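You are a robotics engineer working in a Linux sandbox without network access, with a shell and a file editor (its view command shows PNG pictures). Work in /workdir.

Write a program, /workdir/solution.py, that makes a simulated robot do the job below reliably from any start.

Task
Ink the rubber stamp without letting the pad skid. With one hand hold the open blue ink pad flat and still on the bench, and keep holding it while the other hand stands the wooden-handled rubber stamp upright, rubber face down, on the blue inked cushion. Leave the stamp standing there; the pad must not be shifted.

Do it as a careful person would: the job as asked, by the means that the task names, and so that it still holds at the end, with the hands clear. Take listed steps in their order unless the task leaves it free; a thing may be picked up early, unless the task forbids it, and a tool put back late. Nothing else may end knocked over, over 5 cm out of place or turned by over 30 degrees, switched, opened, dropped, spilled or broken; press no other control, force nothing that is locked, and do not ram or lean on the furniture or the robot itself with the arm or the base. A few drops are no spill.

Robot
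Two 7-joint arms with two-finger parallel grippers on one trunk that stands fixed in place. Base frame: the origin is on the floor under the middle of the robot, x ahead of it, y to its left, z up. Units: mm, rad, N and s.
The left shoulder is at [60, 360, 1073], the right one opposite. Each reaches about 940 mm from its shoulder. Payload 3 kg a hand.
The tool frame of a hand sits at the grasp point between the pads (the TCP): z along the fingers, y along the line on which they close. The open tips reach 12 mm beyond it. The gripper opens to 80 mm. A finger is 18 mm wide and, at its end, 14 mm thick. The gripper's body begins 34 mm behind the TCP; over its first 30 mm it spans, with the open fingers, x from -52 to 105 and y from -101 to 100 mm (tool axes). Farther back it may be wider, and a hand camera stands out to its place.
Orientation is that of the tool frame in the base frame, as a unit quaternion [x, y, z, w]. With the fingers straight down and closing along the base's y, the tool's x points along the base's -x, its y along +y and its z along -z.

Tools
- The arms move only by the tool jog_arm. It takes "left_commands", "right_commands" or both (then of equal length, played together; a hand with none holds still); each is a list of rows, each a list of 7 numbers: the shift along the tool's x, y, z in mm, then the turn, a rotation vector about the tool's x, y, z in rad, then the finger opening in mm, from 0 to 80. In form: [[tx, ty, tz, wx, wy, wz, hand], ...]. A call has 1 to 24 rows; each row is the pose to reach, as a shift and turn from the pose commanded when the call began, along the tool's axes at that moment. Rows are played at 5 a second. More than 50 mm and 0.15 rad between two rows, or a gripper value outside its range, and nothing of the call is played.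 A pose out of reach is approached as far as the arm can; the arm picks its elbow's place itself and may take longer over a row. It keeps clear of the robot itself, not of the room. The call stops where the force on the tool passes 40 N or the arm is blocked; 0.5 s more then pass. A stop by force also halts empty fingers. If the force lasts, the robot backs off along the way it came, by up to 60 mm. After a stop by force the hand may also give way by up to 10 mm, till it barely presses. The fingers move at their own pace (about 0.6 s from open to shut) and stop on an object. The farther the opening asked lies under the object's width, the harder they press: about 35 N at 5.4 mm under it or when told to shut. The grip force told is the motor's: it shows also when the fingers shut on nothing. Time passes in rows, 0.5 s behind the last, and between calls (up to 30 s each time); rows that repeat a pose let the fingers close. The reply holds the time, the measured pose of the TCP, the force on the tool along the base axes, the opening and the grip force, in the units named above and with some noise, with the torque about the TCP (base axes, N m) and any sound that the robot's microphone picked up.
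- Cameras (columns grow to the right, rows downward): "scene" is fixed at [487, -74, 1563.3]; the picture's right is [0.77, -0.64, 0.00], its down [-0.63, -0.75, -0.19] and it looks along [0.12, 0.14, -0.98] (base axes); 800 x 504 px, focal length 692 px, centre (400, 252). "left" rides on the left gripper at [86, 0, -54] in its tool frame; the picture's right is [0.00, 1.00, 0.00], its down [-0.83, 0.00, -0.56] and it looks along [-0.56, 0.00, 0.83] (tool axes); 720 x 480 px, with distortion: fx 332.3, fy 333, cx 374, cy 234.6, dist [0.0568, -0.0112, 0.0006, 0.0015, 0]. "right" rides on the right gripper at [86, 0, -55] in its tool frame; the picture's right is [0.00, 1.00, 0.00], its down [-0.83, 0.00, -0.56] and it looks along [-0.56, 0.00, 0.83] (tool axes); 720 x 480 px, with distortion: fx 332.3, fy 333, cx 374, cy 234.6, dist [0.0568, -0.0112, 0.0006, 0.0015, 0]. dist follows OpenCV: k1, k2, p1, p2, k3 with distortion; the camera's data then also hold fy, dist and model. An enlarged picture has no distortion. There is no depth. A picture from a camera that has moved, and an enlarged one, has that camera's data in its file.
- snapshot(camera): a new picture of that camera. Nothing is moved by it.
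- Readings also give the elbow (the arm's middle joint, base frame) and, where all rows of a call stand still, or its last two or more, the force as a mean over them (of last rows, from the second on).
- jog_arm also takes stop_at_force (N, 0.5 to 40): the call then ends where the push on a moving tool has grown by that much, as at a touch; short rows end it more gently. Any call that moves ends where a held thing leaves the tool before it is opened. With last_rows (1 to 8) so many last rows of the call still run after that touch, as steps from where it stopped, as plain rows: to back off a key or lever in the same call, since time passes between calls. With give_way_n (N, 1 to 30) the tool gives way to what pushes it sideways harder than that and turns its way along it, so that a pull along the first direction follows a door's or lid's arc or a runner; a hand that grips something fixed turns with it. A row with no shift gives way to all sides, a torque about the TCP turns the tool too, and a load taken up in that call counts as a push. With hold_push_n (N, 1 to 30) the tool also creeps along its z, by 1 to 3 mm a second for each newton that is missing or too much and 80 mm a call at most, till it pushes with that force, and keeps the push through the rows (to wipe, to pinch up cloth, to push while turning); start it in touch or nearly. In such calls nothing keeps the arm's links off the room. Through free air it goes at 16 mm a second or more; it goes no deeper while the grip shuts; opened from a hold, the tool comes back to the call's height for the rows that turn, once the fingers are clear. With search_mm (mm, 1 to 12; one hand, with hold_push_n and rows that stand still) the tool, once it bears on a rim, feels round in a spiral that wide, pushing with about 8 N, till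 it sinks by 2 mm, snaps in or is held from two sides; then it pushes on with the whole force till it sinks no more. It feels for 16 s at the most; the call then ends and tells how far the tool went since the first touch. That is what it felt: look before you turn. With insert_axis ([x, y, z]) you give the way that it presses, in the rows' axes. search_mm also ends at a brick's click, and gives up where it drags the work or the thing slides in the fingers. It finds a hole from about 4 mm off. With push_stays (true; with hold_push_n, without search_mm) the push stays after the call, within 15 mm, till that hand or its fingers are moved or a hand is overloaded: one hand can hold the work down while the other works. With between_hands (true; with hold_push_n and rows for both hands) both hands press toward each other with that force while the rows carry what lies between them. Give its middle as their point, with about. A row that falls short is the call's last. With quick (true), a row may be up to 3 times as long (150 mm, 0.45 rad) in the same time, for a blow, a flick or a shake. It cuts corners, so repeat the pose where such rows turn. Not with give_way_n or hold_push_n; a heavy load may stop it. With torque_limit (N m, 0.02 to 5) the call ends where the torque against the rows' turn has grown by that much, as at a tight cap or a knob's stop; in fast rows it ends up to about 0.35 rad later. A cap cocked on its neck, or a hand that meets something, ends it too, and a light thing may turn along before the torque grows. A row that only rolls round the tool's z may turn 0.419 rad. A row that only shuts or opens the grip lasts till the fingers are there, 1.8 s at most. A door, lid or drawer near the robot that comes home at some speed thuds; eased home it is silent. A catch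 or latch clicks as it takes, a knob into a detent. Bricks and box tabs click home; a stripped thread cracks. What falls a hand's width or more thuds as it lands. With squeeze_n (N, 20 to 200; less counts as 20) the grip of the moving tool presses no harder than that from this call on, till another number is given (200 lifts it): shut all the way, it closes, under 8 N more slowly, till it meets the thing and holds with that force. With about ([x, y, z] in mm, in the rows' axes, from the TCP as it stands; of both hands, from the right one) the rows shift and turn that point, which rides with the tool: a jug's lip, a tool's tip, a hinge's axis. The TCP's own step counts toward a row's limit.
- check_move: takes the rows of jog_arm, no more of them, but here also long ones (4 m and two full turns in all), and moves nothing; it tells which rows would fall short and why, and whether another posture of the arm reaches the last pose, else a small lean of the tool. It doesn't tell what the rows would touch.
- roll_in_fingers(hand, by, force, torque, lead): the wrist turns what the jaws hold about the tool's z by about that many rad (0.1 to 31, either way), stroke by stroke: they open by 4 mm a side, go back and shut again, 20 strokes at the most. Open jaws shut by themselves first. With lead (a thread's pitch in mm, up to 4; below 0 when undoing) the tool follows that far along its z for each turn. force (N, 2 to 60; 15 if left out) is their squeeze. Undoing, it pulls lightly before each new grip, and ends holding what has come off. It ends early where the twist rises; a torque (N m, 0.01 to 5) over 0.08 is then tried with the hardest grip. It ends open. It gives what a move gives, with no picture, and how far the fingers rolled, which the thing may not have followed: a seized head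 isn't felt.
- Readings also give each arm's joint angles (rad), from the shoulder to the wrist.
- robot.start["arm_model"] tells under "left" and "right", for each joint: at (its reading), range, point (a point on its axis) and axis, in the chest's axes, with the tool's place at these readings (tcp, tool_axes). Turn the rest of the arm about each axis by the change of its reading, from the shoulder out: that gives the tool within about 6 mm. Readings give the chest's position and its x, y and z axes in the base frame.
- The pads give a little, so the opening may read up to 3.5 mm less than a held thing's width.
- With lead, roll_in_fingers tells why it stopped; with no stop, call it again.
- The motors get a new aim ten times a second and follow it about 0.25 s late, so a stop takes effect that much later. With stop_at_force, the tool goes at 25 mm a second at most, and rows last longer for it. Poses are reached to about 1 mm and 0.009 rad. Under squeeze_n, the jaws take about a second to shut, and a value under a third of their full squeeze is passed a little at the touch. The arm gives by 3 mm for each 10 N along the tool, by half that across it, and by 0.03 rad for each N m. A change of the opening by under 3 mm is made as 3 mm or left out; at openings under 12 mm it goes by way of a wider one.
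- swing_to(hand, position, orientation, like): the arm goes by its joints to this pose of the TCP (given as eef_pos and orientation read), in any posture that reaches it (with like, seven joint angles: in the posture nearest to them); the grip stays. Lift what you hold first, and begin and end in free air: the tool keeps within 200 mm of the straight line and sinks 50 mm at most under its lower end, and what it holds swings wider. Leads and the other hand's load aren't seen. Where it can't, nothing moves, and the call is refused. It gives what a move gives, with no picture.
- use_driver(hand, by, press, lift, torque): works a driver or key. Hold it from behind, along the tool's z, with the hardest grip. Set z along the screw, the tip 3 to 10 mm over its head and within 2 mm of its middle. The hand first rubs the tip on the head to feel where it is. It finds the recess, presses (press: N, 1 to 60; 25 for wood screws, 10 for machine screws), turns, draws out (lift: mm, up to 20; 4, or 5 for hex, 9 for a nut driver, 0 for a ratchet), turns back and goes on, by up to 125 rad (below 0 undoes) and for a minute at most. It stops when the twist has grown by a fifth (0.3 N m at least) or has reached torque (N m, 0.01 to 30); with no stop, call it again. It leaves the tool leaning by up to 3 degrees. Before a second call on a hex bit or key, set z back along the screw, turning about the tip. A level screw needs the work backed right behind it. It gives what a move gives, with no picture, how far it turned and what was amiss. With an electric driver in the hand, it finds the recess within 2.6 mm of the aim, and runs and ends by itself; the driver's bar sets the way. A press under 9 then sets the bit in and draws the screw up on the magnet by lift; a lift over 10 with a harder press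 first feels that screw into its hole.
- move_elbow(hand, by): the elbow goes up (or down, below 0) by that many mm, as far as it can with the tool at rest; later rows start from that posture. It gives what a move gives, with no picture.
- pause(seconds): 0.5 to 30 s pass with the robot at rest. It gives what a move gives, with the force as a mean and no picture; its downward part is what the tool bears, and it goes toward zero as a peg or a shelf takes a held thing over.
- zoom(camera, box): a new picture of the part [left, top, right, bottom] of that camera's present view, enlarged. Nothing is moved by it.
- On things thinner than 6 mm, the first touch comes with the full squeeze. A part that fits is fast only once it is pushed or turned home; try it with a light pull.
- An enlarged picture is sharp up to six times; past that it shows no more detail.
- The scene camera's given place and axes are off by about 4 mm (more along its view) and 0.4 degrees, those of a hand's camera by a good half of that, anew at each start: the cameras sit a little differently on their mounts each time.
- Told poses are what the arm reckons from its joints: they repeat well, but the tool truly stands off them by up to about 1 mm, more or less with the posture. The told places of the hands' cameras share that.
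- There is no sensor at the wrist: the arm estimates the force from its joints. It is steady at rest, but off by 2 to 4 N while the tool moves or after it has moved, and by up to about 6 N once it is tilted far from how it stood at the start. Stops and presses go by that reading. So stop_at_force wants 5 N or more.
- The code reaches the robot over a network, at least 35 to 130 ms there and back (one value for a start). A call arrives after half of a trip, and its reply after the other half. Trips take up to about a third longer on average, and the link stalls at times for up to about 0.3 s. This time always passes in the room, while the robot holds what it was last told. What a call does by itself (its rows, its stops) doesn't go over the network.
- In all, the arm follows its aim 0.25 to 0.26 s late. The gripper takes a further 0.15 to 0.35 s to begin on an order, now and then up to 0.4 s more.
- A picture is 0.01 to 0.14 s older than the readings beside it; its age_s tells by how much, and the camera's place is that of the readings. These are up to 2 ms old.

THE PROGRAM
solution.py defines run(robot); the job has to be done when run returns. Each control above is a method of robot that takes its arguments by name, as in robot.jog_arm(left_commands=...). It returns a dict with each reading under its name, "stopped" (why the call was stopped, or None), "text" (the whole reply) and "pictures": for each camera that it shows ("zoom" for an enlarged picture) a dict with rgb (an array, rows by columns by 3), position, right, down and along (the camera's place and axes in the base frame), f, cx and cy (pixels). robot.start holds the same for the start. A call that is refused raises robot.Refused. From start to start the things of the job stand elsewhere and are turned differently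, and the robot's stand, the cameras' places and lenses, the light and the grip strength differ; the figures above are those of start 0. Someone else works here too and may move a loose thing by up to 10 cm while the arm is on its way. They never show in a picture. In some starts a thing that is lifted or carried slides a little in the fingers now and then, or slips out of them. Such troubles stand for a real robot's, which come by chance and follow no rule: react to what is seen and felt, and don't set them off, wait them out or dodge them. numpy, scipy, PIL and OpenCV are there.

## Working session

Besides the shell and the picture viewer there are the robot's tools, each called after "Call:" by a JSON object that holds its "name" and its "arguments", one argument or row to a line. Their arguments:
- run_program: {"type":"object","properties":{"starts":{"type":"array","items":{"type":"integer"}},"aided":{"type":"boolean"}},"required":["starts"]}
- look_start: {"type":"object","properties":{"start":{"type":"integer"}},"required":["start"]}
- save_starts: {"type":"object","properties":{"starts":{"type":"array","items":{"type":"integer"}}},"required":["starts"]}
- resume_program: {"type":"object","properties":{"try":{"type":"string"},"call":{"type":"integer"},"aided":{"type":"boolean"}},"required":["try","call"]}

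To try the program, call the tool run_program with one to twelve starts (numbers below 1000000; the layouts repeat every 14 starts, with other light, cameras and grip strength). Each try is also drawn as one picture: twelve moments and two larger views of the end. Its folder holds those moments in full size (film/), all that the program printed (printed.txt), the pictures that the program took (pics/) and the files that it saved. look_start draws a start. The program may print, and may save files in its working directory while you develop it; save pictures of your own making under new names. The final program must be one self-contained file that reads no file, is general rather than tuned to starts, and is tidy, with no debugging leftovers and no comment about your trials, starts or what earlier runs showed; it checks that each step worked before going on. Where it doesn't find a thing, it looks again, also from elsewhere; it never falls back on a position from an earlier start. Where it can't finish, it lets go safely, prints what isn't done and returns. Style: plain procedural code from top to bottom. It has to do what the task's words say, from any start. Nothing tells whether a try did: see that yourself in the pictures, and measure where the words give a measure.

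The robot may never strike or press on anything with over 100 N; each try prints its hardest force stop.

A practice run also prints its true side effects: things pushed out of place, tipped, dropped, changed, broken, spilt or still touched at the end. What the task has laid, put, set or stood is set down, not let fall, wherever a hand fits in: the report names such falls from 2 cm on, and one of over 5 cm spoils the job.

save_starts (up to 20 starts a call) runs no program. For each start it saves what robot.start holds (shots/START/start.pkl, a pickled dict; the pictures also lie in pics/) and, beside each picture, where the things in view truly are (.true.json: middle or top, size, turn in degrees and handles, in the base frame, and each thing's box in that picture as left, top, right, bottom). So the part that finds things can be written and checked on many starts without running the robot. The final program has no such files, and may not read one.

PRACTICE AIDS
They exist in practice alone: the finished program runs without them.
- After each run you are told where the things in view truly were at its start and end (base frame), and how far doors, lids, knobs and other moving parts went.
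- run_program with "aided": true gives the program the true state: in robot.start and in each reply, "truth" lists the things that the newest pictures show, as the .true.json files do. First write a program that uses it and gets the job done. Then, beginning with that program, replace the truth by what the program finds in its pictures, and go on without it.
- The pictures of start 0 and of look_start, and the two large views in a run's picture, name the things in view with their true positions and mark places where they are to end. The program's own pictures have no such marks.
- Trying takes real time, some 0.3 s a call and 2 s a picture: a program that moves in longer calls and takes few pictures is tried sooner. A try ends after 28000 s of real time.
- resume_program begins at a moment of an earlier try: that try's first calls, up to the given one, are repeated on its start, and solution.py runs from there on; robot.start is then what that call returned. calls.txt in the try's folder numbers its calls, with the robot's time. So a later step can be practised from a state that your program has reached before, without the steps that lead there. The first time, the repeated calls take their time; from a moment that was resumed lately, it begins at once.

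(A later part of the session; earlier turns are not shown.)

Call:
{"name": "run_program", "arguments": {
  "starts": [126,128,129,130,131,132,133,134,135,136,137,153],
  "aided": true
}}

```text
start 126: the program ran to its end; ended at 224 s after 77 calls; force stops 0; side effects: none; picture: runs/050_start126/film.png
truly, at the start (base frame, mm): ink pad middle [605.0, 35.0, 728.0], turned 11.0 degrees; rubber stamp middle [762.0, 11.0, 759.0], turned 49.0 degrees; ink pad top [612.0, -1.0, 734.0], turned 11.0 degrees; jug base middle [628.0, -522.0, 960.0], turned 78.0 degrees; based vacuum jug middle [633.0, -498.0, 841.0], turned 78.0 degrees; marker pen middle [750.0, -260.0, 729.0], turned 0.0 degrees; jug lid middle [629.0, -519.0, 729.0], turned to 0.0 degrees (shut 0.0, open 70.0)
truly, at the end (base frame, mm): ink pad middle [606.0, 34.0, 728.0], turned 12.0 degrees; rubber stamp middle [612.0, 4.0, 773.0], turned -170.0 degrees; ink pad top [613.0, -1.0, 734.0], turned 12.0 degrees; jug base middle [628.0, -522.0, 960.0], turned 78.0 degrees; based vacuum jug middle [633.0, -498.0, 841.0], turned 78.0 degrees; jug lid middle [629.0, -519.0, 729.0], turned to 0.0 degrees (shut 0.0, open 70.0); socket wrench middle [638.0, -688.0, 756.0], turned -136.0 degrees
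truly, parts that move: jug lid turns from 0 (shut) to 70 (open) degrees: 0 at the start, 0 to 0 on the way, 0 at the end
Setback: test drop
Setback: the stamp isn't where it was
Done: the stamp stands on the cushion.

start 128: the program ran to its end; ended at 250 s after 84 calls; force stops 0; side effects: none; picture: runs/050_start128/film.png
truly, at the start (base frame, mm): ink pad middle [790.0, -49.0, 728.0], turned -89.0 degrees; rubber stamp middle [706.0, 73.0, 759.0], turned -74.0 degrees; ink pad top [754.0, -50.0, 734.0], turned -89.0 degrees; marker pen middle [800.0, -310.0, 729.0], turned 0.0 degrees; based vacuum jug middle [683.0, -548.0, 841.0], turned 78.0 degrees; jug lid middle [679.0, -569.0, 729.0], turned to 0.0 degrees (shut 0.0, open 70.0)
truly, at the end (base frame, mm): ink pad middle [853.0, -76.0, 728.0], turned -83.0 degrees; rubber stamp middle [820.0, -89.0, 773.0], turned -83.0 degrees; ink pad top [817.0, -80.0, 734.0], turned -83.0 degrees; jug base middle [678.0, -572.0, 960.0], turned 78.0 degrees; based vacuum jug middle [683.0, -548.0, 841.0], turned 78.0 degrees; jug lid middle [679.0, -569.0, 729.0], turned to 0.0 degrees (shut 0.0, open 70.0)
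truly, parts that move: jug lid turns from 0 (shut) to 70 (open) degrees: 0 at the start, 0 to 0 on the way, 0 at the end
Setback: the stamp isn't between the fingers
Setback: the pad isn't where it was
Setback: the stamp isn't between the fingers
Done: the stamp stands on the cushion.

start 129: the program ran to its end; ended at 251 s after 82 calls; force stops 0; side effects: none; picture: runs/050_start129/film.png
truly, at the start (base frame, mm): ink pad middle [709.0, -118.0, 728.0], turned -64.0 degrees; rubber stamp middle [678.0, 46.0, 759.0], turned -131.0 degrees; ink pad top [676.0, -134.0, 734.0], turned -64.0 degrees; based vacuum jug middle [683.0, -548.0, 841.0], turned 78.0 degrees; marker pen middle [800.0, -310.0, 729.0], turned 0.0 degrees; jug lid middle [679.0, -569.0, 729.0], turned to 0.0 degrees (shut 0.0, open 70.0)
truly, at the end (base frame, mm): ink pad middle [710.0, -118.0, 728.0], turned -64.0 degrees; rubber stamp middle [678.0, -134.0, 773.0], turned -64.0 degrees; ink pad top [678.0, -134.0, 734.0], turned -64.0 degrees; jug base middle [678.0, -572.0, 960.0], turned 78.0 degrees; based vacuum jug middle [683.0, -548.0, 841.0], turned 78.0 degrees; jug lid middle [679.0, -569.0, 729.0], turned to 0.0 degrees (shut 0.0, open 70.0)
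truly, parts that move: jug lid turns from 0 (shut) to 70 (open) degrees: 0 at the start, 0 to 0 on the way, 0 at the end
Setback: test drop
Done: the stamp stands on the cushion.

start 130: the program ran to its end; ended at 377 s after 125 calls; force stops 0; side effects: none; picture: runs/050_start130/film.png
truly, at the start (base frame, mm): ink pad middle [710.0, -72.0, 728.0], turned -23.0 degrees; rubber stamp middle [647.0, 147.0, 759.0], turned 170.0 degrees; ink pad top [696.0, -105.0, 734.0], turned -23.0 degrees; marker pen middle [750.0, -260.0, 729.0], turned 0.0 degrees; jug base middle [628.0, -522.0, 960.0], turned 78.0 degrees; based vacuum jug middle [633.0, -498.0, 841.0], turned 78.0 degrees; jug lid middle [629.0, -519.0, 729.0], turned to 0.0 degrees (shut 0.0, open 70.0); socket wrench middle [950.0, 60.0, 756.0], turned -10.0 degrees
truly, at the end (base frame, mm): ink pad middle [711.0, -73.0, 728.0], turned -24.0 degrees; rubber stamp middle [699.0, -104.0, 773.0], turned -24.0 degrees; ink pad top [697.0, -106.0, 734.0], turned -24.0 degrees; jug base middle [628.0, -522.0, 960.0], turned 78.0 degrees; based vacuum jug middle [633.0, -498.0, 841.0], turned 78.0 degrees; jug lid middle [629.0, -519.0, 729.0], turned to 0.0 degrees (shut 0.0, open 70.0); socket wrench middle [638.0, -688.0, 756.0], turned -136.0 degrees
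truly, parts that move: jug lid turns from 0 (shut) to 70 (open) degrees: 0 at the start, 0 to 0 on the way, 0 at the end
Setback: test drop
Setback: the stamp isn't where it was
Done: the stamp stands on the cushion.

start 131: the program ran to its end; ended at 148 s after 55 calls; force stops 2, the hardest at 40 N; side effects: none; picture: runs/050_start131/film.png
truly, at the start (base frame, mm): ink pad middle [770.0, -71.0, 728.0], turned 113.0 degrees; rubber stamp middle [760.0, 218.0, 759.0], turned 158.0 degrees; ink pad top [803.0, -57.0, 734.0], turned 113.0 degrees; marker pen middle [800.0, -310.0, 729.0], turned 0.0 degrees; based vacuum jug middle [683.0, -548.0, 841.0], turned 78.0 degrees
truly, at the end (base frame, mm): ink pad middle [771.0, -71.0, 728.0], turned 113.0 degrees; rubber stamp middle [801.0, -47.0, 773.0], turned 116.0 degrees; ink pad top [804.0, -57.0, 734.0], turned 113.0 degrees; jug base middle [678.0, -572.0, 960.0], turned 78.0 degrees; based vacuum jug middle [683.0, -548.0, 841.0], turned 78.0 degrees; jug lid middle [679.0, -569.0, 729.0], turned to 0.0 degrees (shut 0.0, open 70.0)
truly, parts that move: jug lid turns from 0 (shut) to 70 (open) degrees: 0 at the start, 0 to 0 on the way, 0 at the end
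Setback: test drop
Done: the stamp stands on the cushion.

start 132: the program ran to its end; ended at 345 s after 117 calls; force stops 0; side effects: none; picture: runs/050_start132/film.png
truly, at the start (base frame, mm): ink pad middle [680.0, -55.0, 728.0], turned 85.0 degrees; rubber stamp middle [832.0, 172.0, 759.0], turned 108.0 degrees; ink pad top [716.0, -58.0, 734.0], turned 85.0 degrees; jug base middle [678.0, -472.0, 960.0], turned 78.0 degrees; based vacuum jug middle [683.0, -448.0, 841.0], turned 78.0 degrees; jug lid middle [679.0, -469.0, 729.0], turned to 0.0 degrees (shut 0.0, open 70.0); marker pen middle [800.0, -210.0, 729.0], turned 0.0 degrees; socket wrench middle [688.0, -638.0, 756.0], turned -136.0 degrees
truly, at the end (base frame, mm): ink pad middle [681.0, -56.0, 728.0], turned 85.0 degrees; rubber stamp middle [714.0, -56.0, 773.0], turned 85.0 degrees; ink pad top [717.0, -59.0, 734.0], turned 85.0 degrees; jug base middle [678.0, -472.0, 960.0], turned 78.0 degrees; based vacuum jug middle [683.0, -448.0, 841.0], turned 78.0 degrees; jug lid middle [679.0, -469.0, 729.0], turned to 0.0 degrees (shut 0.0, open 70.0); socket wrench middle [688.0, -638.0, 756.0], turned -136.0 degrees
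truly, parts that move: jug lid turns from 0 (shut) to 70 (open) degrees: 0 at the start, 0 to 0 on the way, 0 at the end; jug lid turns from 0 (shut) to 70 (open) degrees: 0 at the start, 0 to 0 on the way, 0 at the end; jug lid turns from 0 (shut) to 70 (open) degrees: 0 at the start, 0 to 0 on the way, 0 at the end
Setback: test drop
Setback: the stamp isn't where it was
Setback: the stamp isn't where it was
Done: the stamp stands on the cushion.

start 133: the program ran to its end; ended at 309 s after 107 calls; force stops 0; side effects: none; picture: runs/050_start133/film.png
truly, at the start (base frame, mm): ink pad middle [735.0, 54.0, 728.0], turned -137.0 degrees; rubber stamp middle [665.0, 294.0, 759.0], turned -148.0 degrees; ink pad top [710.0, 80.0, 734.0], turned -137.0 degrees; based vacuum jug middle [683.0, -498.0, 841.0], turned 78.0 degrees; socket wrench middle [688.0, -688.0, 756.0], turned -136.0 degrees; jug base middle [761.0, -850.0, 878.0], turned 80.0 degrees; jug base middle [761.0, -850.0, 860.0], turned -171.0 degrees; jug base middle [760.0, -850.0, 842.0], turned 35.0 degrees; jug base middle [761.0, -850.0, 824.0], turned 156.0 degrees; jug base middle [760.0, -850.0, 806.0], turned 62.0 degrees; jug base middle [760.0, -850.0, 788.0], turned -36.0 degrees; jug base middle [759.0, -850.0, 770.0], turned 9.0 degrees; jug base middle [760.0, -849.0, 752.0], turned 172.0 degrees; jug base middle [760.0, -850.0, 734.0], turned -157.0 degrees; jug base middle [676.0, -971.0, 770.0], turned 108.0 degrees; jug base middle [676.0, -972.0, 752.0], turned 62.0 degrees
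truly, at the end (base frame, mm): ink pad middle [736.0, 55.0, 728.0], turned -137.0 degrees; rubber stamp middle [710.0, 78.0, 773.0], turned -139.0 degrees; ink pad top [711.0, 81.0, 734.0], turned -137.0 degrees; jug base middle [678.0, -522.0, 960.0], turned 78.0 degrees; based vacuum jug middle [683.0, -498.0, 841.0], turned 78.0 degrees; jug lid middle [679.0, -519.0, 729.0], turned to 0.0 degrees (shut 0.0, open 70.0)
truly, parts that move: jug lid turns from 0 (shut) to 70 (open) degrees: 0 at the start, 0 to 0 on the way, 0 at the end
Setback: test drop
Setback: the stamp isn't where it was
Done: the stamp stands on the cushion.

start 134: the program ran to its end; ended at 135 s after 51 calls; force stops 0; side effects: none; picture: runs/050_start134/film.png
truly, at the start (base frame, mm): ink pad middle [837.0, -14.0, 728.0], turned 21.0 degrees; rubber stamp middle [748.0, 164.0, 759.0], turned 130.0 degrees; ink pad top [850.0, -48.0, 734.0], turned 21.0 degrees; based vacuum jug middle [733.0, -498.0, 841.0], turned 78.0 degrees; marker pen middle [850.0, -260.0, 729.0], turned 0.0 degrees; jug lid middle [729.0, -519.0, 729.0], turned to 0.0 degrees (shut 0.0, open 70.0)
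truly, at the end (base frame, mm): ink pad middle [838.0, -15.0, 728.0], turned 21.0 degrees; rubber stamp middle [842.0, -47.0, 773.0], turned -160.0 degrees; ink pad top [851.0, -48.0, 734.0], turned 21.0 degrees; jug base middle [728.0, -522.0, 960.0], turned 78.0 degrees; based vacuum jug middle [733.0, -498.0, 841.0], turned 78.0 degrees; jug lid middle [729.0, -519.0, 729.0], turned to 0.0 degrees (shut 0.0, open 70.0)
truly, parts that move: jug lid turns from 0 (shut) to 70 (open) degrees: 0 at the start, 0 to 0 on the way, 0 at the end
Setback: the stamp isn't where it was
Done: the stamp stands on the cushion.

start 135: the program ran to its end; ended at 277 s after 94 calls; force stops 0; side effects: none; picture: runs/050_start135/film.png
truly, at the start (base frame, mm): ink pad middle [729.0, -18.0, 728.0], turned 107.0 degrees; rubber stamp middle [681.0, 209.0, 759.0], turned 120.0 degrees; ink pad top [764.0, -7.0, 734.0], turned 107.0 degrees; marker pen middle [800.0, -260.0, 729.0], turned 0.0 degrees; based vacuum jug middle [683.0, -498.0, 841.0], turned 78.0 degrees
truly, at the end (base frame, mm): ink pad middle [729.0, -18.0, 728.0], turned 107.0 degrees; rubber stamp middle [765.0, -5.0, 773.0], turned 107.0 degrees; ink pad top [764.0, -7.0, 734.0], turned 107.0 degrees; jug base middle [678.0, -522.0, 960.0], turned 78.0 degrees; based vacuum jug middle [683.0, -498.0, 841.0], turned 78.0 degrees; jug lid middle [679.0, -519.0, 729.0], turned to 0.0 degrees (shut 0.0, open 70.0)
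truly, parts that move: jug lid turns from 0 (shut) to 70 (open) degrees: 0 at the start, 0 to 0 on the way, 0 at the end
Setback: test drop
Setback: the stamp isn't where it was
Done: the stamp stands on the cushion.

start 136: the program ran to its end; ended at 218 s after 84 calls; force stops 0; side effects: none; picture: runs/050_start136/film.png
truly, at the start (base frame, mm): ink pad middle [731.0, 178.0, 728.0], turned -93.0 degrees; rubber stamp middle [596.0, 242.0, 759.0], turned -70.0 degrees; ink pad top [695.0, 180.0, 734.0], turned -93.0 degrees; marker pen middle [750.0, -210.0, 729.0], turned 0.0 degrees
truly, at the end (base frame, mm): ink pad middle [732.0, 178.0, 728.0], turned -93.0 degrees; rubber stamp middle [694.0, 180.0, 773.0], turned -96.0 degrees; ink pad top [696.0, 180.0, 734.0], turned -93.0 degrees; jug base middle [628.0, -472.0, 960.0], turned 78.0 degrees; based vacuum jug middle [633.0, -448.0, 841.0], turned 78.0 degrees; jug lid middle [629.0, -469.0, 729.0], turned to 0.0 degrees (shut 0.0, open 70.0); socket wrench middle [638.0, -638.0, 756.0], turned -136.0 degrees
truly, parts that move: jug lid turns from 0 (shut) to 70 (open) degrees: 0 at the start, 0 to 0 on the way, 0 at the end
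Setback: test drop
Done: the stamp stands on the cushion.

start 137: the program ran to its end; ended at 284 s after 96 calls; force stops 0; side effects: none; picture: runs/050_start137/film.png
truly, at the start (base frame, mm): ink pad middle [646.0, -117.0, 728.0], turned 104.0 degrees; rubber stamp middle [739.0, 348.0, 759.0], turned -138.0 degrees; ink pad top [681.0, -109.0, 734.0], turned 104.0 degrees; marker pen middle [750.0, -260.0, 729.0], turned 0.0 degrees; based vacuum jug middle [633.0, -498.0, 841.0], turned 78.0 degrees; jug lid middle [629.0, -519.0, 729.0], turned to 0.0 degrees (shut 0.0, open 70.0)
truly, at the end (base frame, mm): ink pad middle [646.0, -117.0, 728.0], turned 104.0 degrees; rubber stamp middle [684.0, -109.0, 773.0], turned -76.0 degrees; ink pad top [681.0, -109.0, 734.0], turned 104.0 degrees; jug base middle [628.0, -522.0, 960.0], turned 78.0 degrees; based vacuum jug middle [633.0, -498.0, 841.0], turned 78.0 degrees; jug lid middle [629.0, -519.0, 729.0], turned to 0.0 degrees (shut 0.0, open 70.0); socket wrench middle [638.0, -688.0, 756.0], turned -136.0 degrees
truly, parts that move: jug lid turns from 0 (shut) to 70 (open) degrees: 0 at the start, 0 to 0 on the way, 0 at the end
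Setback: test drop
Setback: the stamp isn't where it was
Done: the stamp stands on the cushion.

start 153: the program ran to its end; ended at 176 s after 59 calls; force stops 0; side effects: ink pad was pushed out of place; picture: runs/050_start153/film.png
truly, at the start (base frame, mm): ink pad middle [714.0, -38.0, 728.0], turned 34.0 degrees; rubber stamp middle [725.0, 104.0, 759.0], turned 11.0 degrees; ink pad top [735.0, -68.0, 734.0], turned 34.0 degrees; jug base middle [728.0, -522.0, 960.0], turned 78.0 degrees; based vacuum jug middle [733.0, -498.0, 841.0], turned 78.0 degrees; jug lid middle [729.0, -519.0, 729.0], turned to 0.0 degrees (shut 0.0, open 70.0); marker pen middle [850.0, -260.0, 729.0], turned 0.0 degrees; socket wrench middle [738.0, -688.0, 756.0], turned -136.0 degrees
truly, at the end (base frame, mm): ink pad middle [756.0, -124.0, 728.0], turned 11.0 degrees; rubber stamp middle [763.0, -160.0, 773.0], turned 10.0 degrees; ink pad top [762.0, -159.0, 734.0], turned 11.0 degrees; jug base middle [728.0, -522.0, 960.0], turned 78.0 degrees; based vacuum jug middle [733.0, -498.0, 841.0], turned 78.0 degrees; jug lid middle [729.0, -519.0, 729.0], turned to 0.0 degrees (shut 0.0, open 70.0)
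truly, parts that move: jug lid turns from 0 (shut) to 70 (open) degrees: 0 at the start, 0 to 0 on the way, 0 at the end
Setback: the right hand didn't get where it should (it fell short)
Setback: the stamp isn't between the fingers
Done: the stamp stands on the cushion.
```

```bash
cd /workdir; for s in 126 130 132 133 135 137; do echo == $s; grep -B4 "isn't where" runs/050_start$s/log.txt | grep "fit\|Setb" | cut -c1-170; done; echo; for s in 126 128 129 130 131 132 133 135 136 137 153; do grep -h "wood.*tilt \(8\|9\|10\)[0-9].*moved \[0. 0. 0.\]\|wood.*moved \[[- ]*0. [- ]*0. [- ]*0.\]" runs/050_start$s/log.txt | cut -c1-150; done; echo; grep -B6 -A3 "force on the tool passed\|40 N" runs/050_start131/log.txt | cut -c1-220 | head -30
```

```text
== 126
    fit14 right wood [ 730.8 -107.8  730.1] yaw -158 tilt 90.0 c 0.00 moved [0. 0. 0.] err [48.  50.2 -5.9] yaw 2 true tilt 89
Setback: the stamp isn't where it was
== 130
    fit26 left wood [657.6 152.  737.4] yaw -157 tilt 90.0 c 0.95 moved [-2.3  1.1 -0.2] err [-1.4  0.   1.4] yaw 1 true tilt 89
    fit27 left wood [657.6 152.  737.4] yaw -157 tilt 90.0 c 0.55 moved [0. 0. 0.] err [-1.4  0.   1.4] yaw 1 true tilt 89
Setback: the stamp isn't where it was
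== 132
    fit14 left wood [786.7  82.2 737. ] yaw -107 tilt 90.0 c 0.23 moved [ 3.7  8.3 -0.5] err [50.4 -2.7  1. ] yaw 13 true tilt 89
Setback: the stamp isn't where it was
    fit23 left wood [694.4  78.3 737.5] yaw -119 tilt 90.0 c 0.93 moved [-3.3  4.1 -0. ] err [-3.6  0.3  1.5] yaw -0 true tilt 89
    fit24 left wood [694.4  78.3 737.5] yaw -119 tilt 90.0 c 0.45 moved [0. 0. 0.] err [-3.6  0.3  1.5] yaw -0 true tilt 89
Setback: the stamp isn't where it was
== 133
    fit12 left wood [637.2 237.9 744.8] yaw 92 tilt 90.0 c 0.32 moved [-12.6  -7.2   9.9] err [-95.8  30.4   8.8] yaw 7 true tilt 89
Setback: the stamp isn't where it was
== 135
    fit14 left wood [712.  204.  725.5] yaw 20 tilt 90.0 c 0.16 moved [-20.9  -6.   -6.5] err [  3.5  57.4 -10.5] yaw 4 true tilt 89
Setback: the stamp isn't where it was
== 137
    fit13 left wood [729.7 161.4 735.2] yaw -47 tilt 90.0 c 0.00 moved [11.4  1.8  4.7] err [ 39.  -36.1  -0.8] yaw -8 true tilt 89
Setback: the stamp isn't where it was

    fit14 right wood [ 730.8 -107.8  730.1] yaw -158 tilt 90.0 c 0.00 moved [0. 0. 0.] err [48.  50.2 -5.9] yaw 2 true tilt 89
    fit24 right wood [ 680.  -163.   734.6] yaw -160 tilt 90.0 c 0.84 moved [0. 0. 0.] err [-1.4 -4.3 -1.4] yaw 0 true tilt 89
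    fit13 right wood [688.5 -31.3 732.7] yaw 43 tilt 83.4 c 0.82 moved [0. 0. 0.] err [-0.1 -0.6 -0.8] yaw 0 true tilt 85
    fit15 right wood [ 810.8 -195.9  737.9] yaw 174 tilt 90.0 c 0.66 moved [0. 0. 0.] err [-0.2 -3.1  1.9] yaw 0 true tilt 89
    fit27 left wood [657.6 152.  737.4] yaw -157 tilt 90.0 c 0.55 moved [0. 0. 0.] err [-1.4  0.   1.4] yaw 1 true tilt 89
    fit37 left wood [661.1 152.7 738.2] yaw -157 tilt 90.0 c 0.86 moved [0. 0. 0.] err [2.1 0.7 2.2] yaw 1 true tilt 89
    fit24 left wood [694.4  78.3 737.5] yaw -119 tilt 90.0 c 0.45 moved [0. 0. 0.] err [-3.6  0.3  1.5] yaw -0 true tilt 89
    fit34 right wood [697.9  77.6 742.8] yaw -119 tilt 90.0 c 0.83 moved [0. 0. 0.] err [-0.3 -0.5  6.8] yaw 0 true tilt 89
    fit22 left wood [739.6 211.3 741.2] yaw 84 tilt 90.0 c 0.80 moved [0. 0. 0.] err [ 6.4 -1.6  5.2] yaw -1 true tilt 89
    fit24 left wood [710.  151.2 733.8] yaw 16 tilt 90.0 c 0.75 moved [0. 0. 0.] err [-1.1  3.8 -2.2] yaw 0 true tilt 89
    fit13 left wood [611.2 139.  742.4] yaw 87 tilt 80.9 c 0.62 moved [0. 0. 0.] err [2.7 2.3 3.6] yaw 1 true tilt 73
    fit23 left wood [669.9 232.8 731.2] yaw -38 tilt 90.0 c 0.81 moved [0. 0. 0.] err [ 1.8  2.1 -4.8] yaw -0 true tilt 89

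    fit03 left wood [757.7 217.3 718.7] yaw 158 tilt 0.0 c 0.90 moved [-3.2 -0.6  0.9] err [-2.3 -0.7 -1.3] yaw -0 true tilt 0
[5] 38.9 l n7 [756.2 218.3 777.7] F[-1.2 -3.8 -1.0] w80.1 g0.1 q[0.0 0.8 0.2 1.8 -0.0 -0.1 -0.3] {'stop_at_force': 9}   
    fit04 left wood [758.  217.5 717.5] yaw 159 tilt 0.0 c 0.87 moved [ 0.3  0.1 -1.2] err [-2.  -0.5 -2.5] yaw 1 true tilt 0
[7] 40.1 l n1 [757.3 218.3 778.0] F[-2.1 -2.7 -0.6] w80.1 g0.0 q[0.0 0.8 0.2 1.8 0.0 -0.1 -0.3] {'stop_at_force': 9}   
[8] 41.7 l n3 [757.3 217.9 778.3] F[-1.0 -3.2 -2.1] w30.3 g34.9 q[0.0 0.8 0.2 1.8 0.0 -0.1 -0.3]    
[9] 43.1 l n4 [757.0 217.8 811.3] F[-1.0 -2.0 -3.0] w29.6 g35.0 q[0.0 0.8 0.2 1.9 0.0 -0.0 -0.2]    
[10] 49.9 l n23 [741.0 86.6 786.5] F[-1.3 -1.7 -1.8] w29.6 g35.1 q[1.4 1.4 -1.1 1.7 -0.1 0.2 0.5]  stopped in row 23 (left hand): the force on the tool passed its limit at 40  
[11] 50.5 l n3 [740.6 86.7 783.6] F[-0.1 -3.8 -2.2] w69.5 g0.3 q[1.4 1.4 -1.1 1.7 -0.1 0.2 0.5]  stopped in row 1 (left hand): the force on the tool passed its limit at 40   
Setback: test drop
[12] 52.4 l n6 [740.1 87.3 908.4] F[-0.6 -2.5 -3.1] w69.9 g0.1 q[1.4 1.2 -1.1 1.8 -0.1 0.2 0.3]    
[13] 56.8 l n19 [429.9 450.0 1049.2] F[-0.1 -1.9 -2.2] w79.9 g0.0 q[2.2 0.6 -2.5 2.6 0.4 1.1 -0.6]    
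```

```bash
cd /workdir; cut -c1-230 runs/050_start153/log.txt | head -60; echo; cut -c1-230 runs/050_start131/log.txt | head -30
```

```text
    fit01  blue [736.1 -70.5 722.3] yaw 34 tilt 0.0 c 0.93 moved [-1.5 -0.4  3.5] sight 0.92 err [ 1.1 -2.5  2.3] yaw 0.2
    fit02  blue [736.  -68.5 713.9] yaw 35 tilt 0.0 c 0.94 moved [-0.8  0.5  0.8] sight 0.68 err [ 1.  -0.5 -6.1] yaw 1.1
    fit03  blue [736.1 -66.5 710.7] yaw 34 tilt 0.0 c 0.94 moved [-1.1 -1.4  1.8] sight 0.68 err [ 1.1  1.5 -9.3] yaw 0.2
[1] check: every row is in reach
STATE pad [736. -70. 714.] 34 stamp [727. 105. 714.] tilt 0 carrier None
PLAN right cost 60 pick [87. 20.  0.] set [109.  20.   0.] hold [-41.  15.   0.] [32. 89. 17.] goal [ 0.  0. 14.] aside [  60. -104.    0.] bench 713.9
[2] 33.2 l n9 [430.7 449.5 1050.1] F[0.4 -0.7 -0.4] w80.1 g0.1 q[0.0 -0.5 -0.2 2.6 -0.1 1.0 -0.1]    
[3] 37.4 r n18 [726.3 89.4 834.8] F[0.3 0.6 1.1] w80.1 g0.1 q[0.3 1.1 0.4 1.1 -0.1 0.8 -1.0]    
    fit04 right wood [724.4 104.1 715.7] yaw 10 tilt 0.0 c 0.95 moved [-2.9 -1.3  1.8] err [-0.6  0.1 -4.3] yaw -1 true tilt 0
[5] 40.8 r n7 [723.7 102.8 775.8] F[-0.1 1.0 1.0] w80.1 g0.1 q[0.3 1.2 0.4 1.0 -0.1 0.7 -1.0] {'stop_at_force': 9}   
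    fit05 right wood [724.6 104.5 714.9] yaw 10 tilt 0.0 c 0.89 moved [ 0.2  0.4 -0.8] err [-0.4  0.5 -5.1] yaw -1 true tilt 0
[7] 41.9 r n1 [724.7 103.0 775.9] F[0.5 0.5 0.4] w80.1 g0.0 q[0.3 1.2 0.4 1.0 -0.1 0.7 -1.0] {'stop_at_force': 9}   
[8] 43.7 r n3 [724.7 103.1 776.0] F[0.5 0.5 0.6] w30.0 g26.8 q[0.3 1.2 0.4 1.0 -0.1 0.7 -1.0]    
[9] 45.1 r n4 [725.1 103.6 808.6] F[0.0 0.4 0.1] w30.0 g26.2 q[0.3 1.1 0.4 1.1 -0.1 0.8 -1.0]    
[10] 47.4 r n23 [735.0 54.7 807.7] F[-0.1 0.9 0.0] w30.0 g26.2 q[0.4 1.4 0.5 0.4 -0.1 1.4 -1.8]    
Setback: the right hand didn't get where it should (it fell short)
    fit06 scene blue [737.9 -69.8 721.3] yaw 35 tilt 0.0 c 0.96 moved [-1.5 -0.1  6.5] sight 0.16 err [ 2.9 -1.8  1.3] yaw 1.1
    fit07 left blue [736.4 -69.1 715.1] yaw 35 tilt 0.0 c 0.92 moved [ 0.8 -0.3  0.2] sight 0.44 err [ 1.4 -1.1 -4.9] yaw 1.1
[14] check: every row is in reach
STATE pad [738. -70. 715.] 35 stamp [734.  56. 747.] tilt 0 carrier right
PLAN restand right cost 254 pick [128.  20.   0.] set [90. 20. -0.] at [ 780. -180.  715.]
[15] 81.2 r n13 [780.9 -181.5 808.6] F[0.4 1.7 -0.3] w29.1 g26.4 q[-0.1 0.9 0.3 1.4 0.1 0.8 -1.5]    
[16] 82.0 r n1 [781.0 -181.4 808.8] F[0.7 1.7 -0.2] w29.1 g25.9 q[-0.1 0.9 0.3 1.4 0.1 0.8 -1.5]    
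    fit08 right wood [ 779.8 -174.7  732.4] yaw 13 tilt 6.1 c 0.92 moved [ -1.1   5.  -15.3] err [-1.1 -0.8 -3.8] yaw 2 true tilt 5
[18] 83.7 r n2 [780.6 -178.3 824.7] F[-0.3 0.5 -0.1] w0.0 g19.9 q[0.0 0.9 0.3 1.4 0.1 0.8 -1.5]  stopped in row 2 (right hand): the held thing left the tool; the commanded   
Setback: the stamp isn't between the fingers
[19] 85.5 r n6 [781.0 -178.9 949.0] F[0.4 0.7 -0.3] w0.0 g19.4 q[-0.0 0.7 0.3 1.4 0.1 1.0 -1.4]    
[20] 89.3 r n16 [428.7 -449.0 1050.2] F[-0.1 0.7 0.4] w79.8 g0.1 q[-0.3 -0.5 0.0 2.6 0.0 1.0 -0.3]    
    fit09 scene blue [ 765.2 -161.7  716.9] yaw 11 tilt 0.0 c 0.92 moved [-1.1  0.1  2. ] sight 0.68 err [ 3.2 -2.7 -3.1] yaw -0.0
    fit10 left blue [ 789.5 -136.3  717.5] yaw 149 tilt 0.0 c 0.34 moved [ 0.1 -1.7  2.6] sight 0.28 err [27.5 22.7 -2.5] yaw -41.7
    fit11 right blue [ 756.1 -163.2  717.6] yaw 11 tilt 0.0 c 0.93 moved [ 0.  -1.   2.7] sight 0.31 err [-5.9 -4.2 -2.4] yaw 0.5
[24] check: every row is in reach
STATE pad [ 765. -162.  715.] 11 stamp [ 789. -181.  729.] tilt 0 carrier None
PLAN right cost 80 pick [118.  10.   0.] set [116.  10.   0.] hold [-49.  24.   0.] [-35.  90.  18.] goal [ 0.  0. 14.] aside [ -60. -104.    0.] bench 714.9
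[25] 124.7 r n21 [791.5 -187.5 852.0] F[-0.7 0.5 -0.1] w79.8 g0.0 q[0.0 1.0 0.3 1.2 -0.1 1.1 -1.8]    
    fit12 right wood [ 782.9 -179.2  734.8] yaw 13 tilt 0.0 c 0.91 moved [-5.7  1.8  5.9] err [ 0.9 -2.2 -0.2] yaw 2 true tilt 5
[27] 127.9 r n6 [783.3 -179.9 795.3] F[0.8 0.4 0.1] w79.8 g0.0 q[0.0 1.0 0.3 1.2 -0.1 1.0 -1.8] {'stop_at_force': 9}   
    fit13 right wood [ 782.5 -178.9  730.8] yaw 11 tilt 0.0 c 0.86 moved [-0.4  0.3 -4. ] err [ 0.5 -1.9 -4.2] yaw 0 true tilt 5
[29] 129.2 r n1 [783.0 -179.1 791.4] F[0.1 -0.9 0.6] w79.8 g0.1 q[0.0 1.0 0.3 1.2 -0.1 1.0 -1.8] {'stop_at_force': 9}   
[30] 131.4 r n3 [782.9 -179.1 791.3] F[0.0 -0.7 0.9] w30.0 g26.1 q[0.0 1.0 0.3 1.2 -0.1 1.0 -1.8]    
[31] 132.8 r n4 [782.9 -179.1 824.6] F[0.4 0.4 -0.6] w30.0 g26.1 q[0.0 1.0 0.3 1.2 -0.1 1.0 -1.8]    
[32] 134.4 r n5 [705.3 -265.6 808.3] F[0.2 0.0 0.0] w30.0 g26.1 q[-0.1 0.7 0.3 1.7 -0.0 0.8 -1.9]    
[33] 139.4 l n18 [712.7 -79.6 857.9] F[0.6 -1.1 0.5] w80.1 g0.0 q[0.4 0.9 0.2 1.5 -0.0 0.4 -0.3]    
    fit14 left blue [ 764.6 -160.7  715.6] yaw 11 tilt 0.0 c 0.96 moved [-0.6  1.   0.7] sight 0.59 err [ 2.6 -1.7 -4.4] yaw 0.2
[35] 141.2 l n3 [712.7 -78.7 777.6] F[0.1 -1.1 -1.2] w80.1 g0.0 q[0.4 1.0 0.2 1.4 -0.0 0.3 -0.3]    
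    fit15 right blue [ 760.2 -156.9  712.9] yaw 11 tilt 0.0 c 0.97 moved [-4.4  3.9 -1.9] sight 0.51 err [-1.8  2.1 -7.1] yaw -0.2
[38] 144.6 l n3 [711.5 -79.0 777.8] F[-1.2 -0.3 -0.5] w0.0 g19.8 q[0.4 1.0 0.2 1.4 -0.0 0.3 -0.3]    
    fit16 right blue [ 760.3 -156.4  712.7] yaw 11 tilt 0.0 c 0.97 moved [ 0.1  0.5 -2.2] sight 0.48 err [-1.7  2.6 -7.3] yaw -0.2
[41] 146.2 l n2 [709.1 -74.8 754.6] F[1.1 -2.3 0.2] w0.0 g19.5 q[0.4 1.1 0.2 1.4 -0.0 0.3 -0.3]    
[42] 148.6 l n14 [709.4 -75.0 738.7] F[0.9 -1.8 1.2] w0.0 g18.8 q[0.4 1.1 0.2 1.4 -0.0 0.3 -0.3] {'stop_at_force': 5} stopped in row 9 (left hand): the force on the tool changed by as much as w  
[43] 150.2 l n14 [709.5 -74.9 738.7] F[1.5 -2.4 0.9] w0.0 g19.6 q[0.4 1.1 0.2 1.4 -0.0 0.3 -0.3] {'stop_at_force': 5} stopped in row 5 (left hand): the force on the tool changed by as much as w  
[44] 152.4 l n8 [709.9 -75.1 738.5] F[-0.8 -1.6 9.5] w0.0 g19.5 q[0.4 1.1 0.2 1.4 -0.0 0.3 -0.3] {'hold_push_n': 8, 'push_stays': True}   
    fit17 right wood [ 702.8 -267.1  749.1] yaw 13 tilt 2.0 c 0.62 moved [-1.7 -1.3  1.1] err [ 0.1 -3.5 -2.9] yaw 2 true tilt 5
    fit18 right blue [ 760.8 -157.   712.8] yaw 11 tilt 0.0 c 0.97 moved [ 0.5 -0.6 -2.1] sight 0.47 err [-1.2  2.  -7.2] yaw -0.3
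[47] 155.8 r n9 [762.5 -156.6 807.9] F[1.2 0.0 0.0] w30.0 g26.0 q[0.0 1.0 0.3 1.3 -0.1 0.9 -1.8]   | other [709.9, -75.2, 738.5] F[-0.3, -2.1, 8.3] press 8 
    fit19 right wood [ 760.4 -156.7  748.2] yaw 12 tilt 3.3 c 0.96 moved [-0.   1.1 -0.3] err [ 1.2 -4.  -2.9] yaw 1 true tilt 5
    fit20 right blue [ 760.6 -159.4  712.7] yaw 11 tilt 0.0 c 0.85 moved [-0.2 -2.4 -2.1] sight 0.60 err [-2.4  0.6 -7.3] yaw -0.5
[50] 157.8 r n2 [763.1 -158.5 807.2] F[-0.2 1.7 -0.6] w30.0 g25.9 q[0.0 0.9 0.3 1.3 -0.1 0.9 -1.8]   | other [710.0, -75.2, 738.5] F[0.7, -2.1, 7.6] press 8 
[51] 160.5 r n14 [763.7 -159.0 791.4] F[0.0 0.6 -0.1] w30.0 g26.1 q[0.0 1.0 0.3 1.3 -0.1 0.9 -1.8] {'stop_at_force': 5} stopped in row 10 (right hand): the force on the tool changed by as much as | other [710.1, -75.1, 738.5] F[0.
[52] 162.1 r n3 [763.6 -159.0 791.5] F[-0.1 0.6 -0.1] w55.8 g0.1 q[0.0 1.0 0.3 1.3 -0.1 0.9 -1.8]   | other [710.1, -75.1, 738.5] F[0.8, -2.2, 7.5] press 8 

    fit01  blue [802.  -58.9 718.6] yaw 113 tilt 0.0 c 0.94 moved [-0.2  0.1  1.5] sight 0.98 err [-1.  -1.9 -1.4] yaw 0.0
    fit02  blue [802.7 -60.  716.9] yaw 113 tilt 0.0 c 0.94 moved [-0.6  0.4  0.8] sight 0.60 err [-0.3 -3.  -3.1] yaw 0.3
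[1] check: every row is in reach
STATE pad [802. -59. 718.] 113 stamp [761. 218. 718.] tilt 0 carrier None
PLAN left cost 69 pick [-23.  30.   0.] set [-67.  30.   0.] hold [53. 24.  0.] [-35.  90.  18.] goal [10.  0. 14.] aside [-60. 104.   0.] bench 717.8
[2] 32.9 r n7 [429.9 -449.9 1049.8] F[-0.1 0.2 0.4] w80.1 g0.1 q[-0.0 -0.5 -0.2 2.6 -0.1 1.0 -0.1]    
[3] 35.5 l n10 [738.4 227.2 835.5] F[-0.4 -1.0 -1.0] w80.1 g0.1 q[-0.0 0.7 0.2 2.0 0.0 -0.0 -0.3]    
    fit03 left wood [757.7 217.3 718.7] yaw 158 tilt 0.0 c 0.90 moved [-3.2 -0.6  0.9] err [-2.3 -0.7 -1.3] yaw -0 true tilt 0
[5] 38.9 l n7 [756.2 218.3 777.7] F[-1.2 -3.8 -1.0] w80.1 g0.1 q[0.0 0.8 0.2 1.8 -0.0 -0.1 -0.3] {'stop_at_force': 9}   
    fit04 left wood [758.  217.5 717.5] yaw 159 tilt 0.0 c 0.87 moved [ 0.3  0.1 -1.2] err [-2.  -0.5 -2.5] yaw 1 true tilt 0
[7] 40.1 l n1 [757.3 218.3 778.0] F[-2.1 -2.7 -0.6] w80.1 g0.0 q[0.0 0.8 0.2 1.8 0.0 -0.1 -0.3] {'stop_at_force': 9}   
[8] 41.7 l n3 [757.3 217.9 778.3] F[-1.0 -3.2 -2.1] w30.3 g34.9 q[0.0 0.8 0.2 1.8 0.0 -0.1 -0.3]    
[9] 43.1 l n4 [757.0 217.8 811.3] F[-1.0 -2.0 -3.0] w29.6 g35.0 q[0.0 0.8 0.2 1.9 0.0 -0.0 -0.2]    
[10] 49.9 l n23 [741.0 86.6 786.5] F[-1.3 -1.7 -1.8] w29.6 g35.1 q[1.4 1.4 -1.1 1.7 -0.1 0.2 0.5]  stopped in row 23 (left hand): the force on the tool passed its limit at 40  
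[11] 50.5 l n3 [740.6 86.7 783.6] F[-0.1 -3.8 -2.2] w69.5 g0.3 q[1.4 1.4 -1.1 1.7 -0.1 0.2 0.5]  stopped in row 1 (left hand): the force on the tool passed its limit at 40   
Setback: test drop
[12] 52.4 l n6 [740.1 87.3 908.4] F[-0.6 -2.5 -3.1] w69.9 g0.1 q[1.4 1.2 -1.1 1.8 -0.1 0.2 0.3]    
[13] 56.8 l n19 [429.9 450.0 1049.2] F[-0.1 -1.9 -2.2] w79.9 g0.0 q[2.2 0.6 -2.5 2.6 0.4 1.1 -0.6]    
[14] 62.0 l n0 [430.0 450.2 1050.2] F[-1.0 -0.2 -0.9] w79.9 g0.0 q[-0.2 -0.5 -0.0 2.6 0.0 1.0 -0.2] {'hand': 'left'}   
    fit05 scene blue [801.9 -58.9 719. ] yaw 113 tilt 0.0 c 0.95 moved [-0.2 -0.   1.5] sight 0.98 err [-1.1 -1.9 -1. ] yaw 0.3
    fit06 left blue [802.6 -60.8 717.2] yaw 113 tilt 0.0 c 0.93 moved [ 0.5 -0.5 -0.3] sight 0.48 err [-0.4 -3.8 -2.8] yaw 0.1
    fit07 right blue [805.2 -54.2 717.7] yaw 114 tilt 0.0 c 0.90 moved [-0.3 -0.2  0.2] sight 0.42 err [ 2.2  2.8 -2.3] yaw 1.1
[18] check: every row is in reach
STATE pad [802. -59. 717.] 113 stamp [766. 131. 717.] tilt 0 carrier None
PLAN left cost 67 pick [-27.  30.   0.] set [-67.  30.   0.] hold [53. 24.  0.] [-35.  90.  18.] goal [10.  0. 14.] aside [-60. 104.   0.] bench 717.5
[19] 96.4 l n16 [743.5 142.9 832.1] F[-2.2 -1.3 -0.2] w79.9 g0.1 q[0.1 0.7 0.2 1.9 -0.1 0.0 -0.2]    
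    fit08 left wood [764.7 134.4 719.1] yaw 152 tilt 0.0 c 0.96 moved [-1.3  3.4  1.6] err [-3.3 -0.6 -0.9] yaw -1 true tilt 0
[21] 99.7 l n6 [763.7 134.5 778.5] F[-0.6 -0.7 0.3] w79.9 g0.0 q[0.1 0.9 0.2 1.7 -0.1 0.0 -0.2] {'stop_at_force': 9}   
    fit09 left wood [765.8 134.5 717.5] yaw 153 tilt 0.0 c 0.93 moved [ 1.1  0.1 -1.6] err [-2.2 -0.5 -2.5] yaw -0 true tilt 0
[23] 100.8 l n1 [765.1 135.6 777.6] F[-0.3 -1.6 -0.9] w79.9 g0.1 q[0.1 0.9 0.2 1.7 -0.1 0.0 -0.2] {'stop_at_force': 9}   
```

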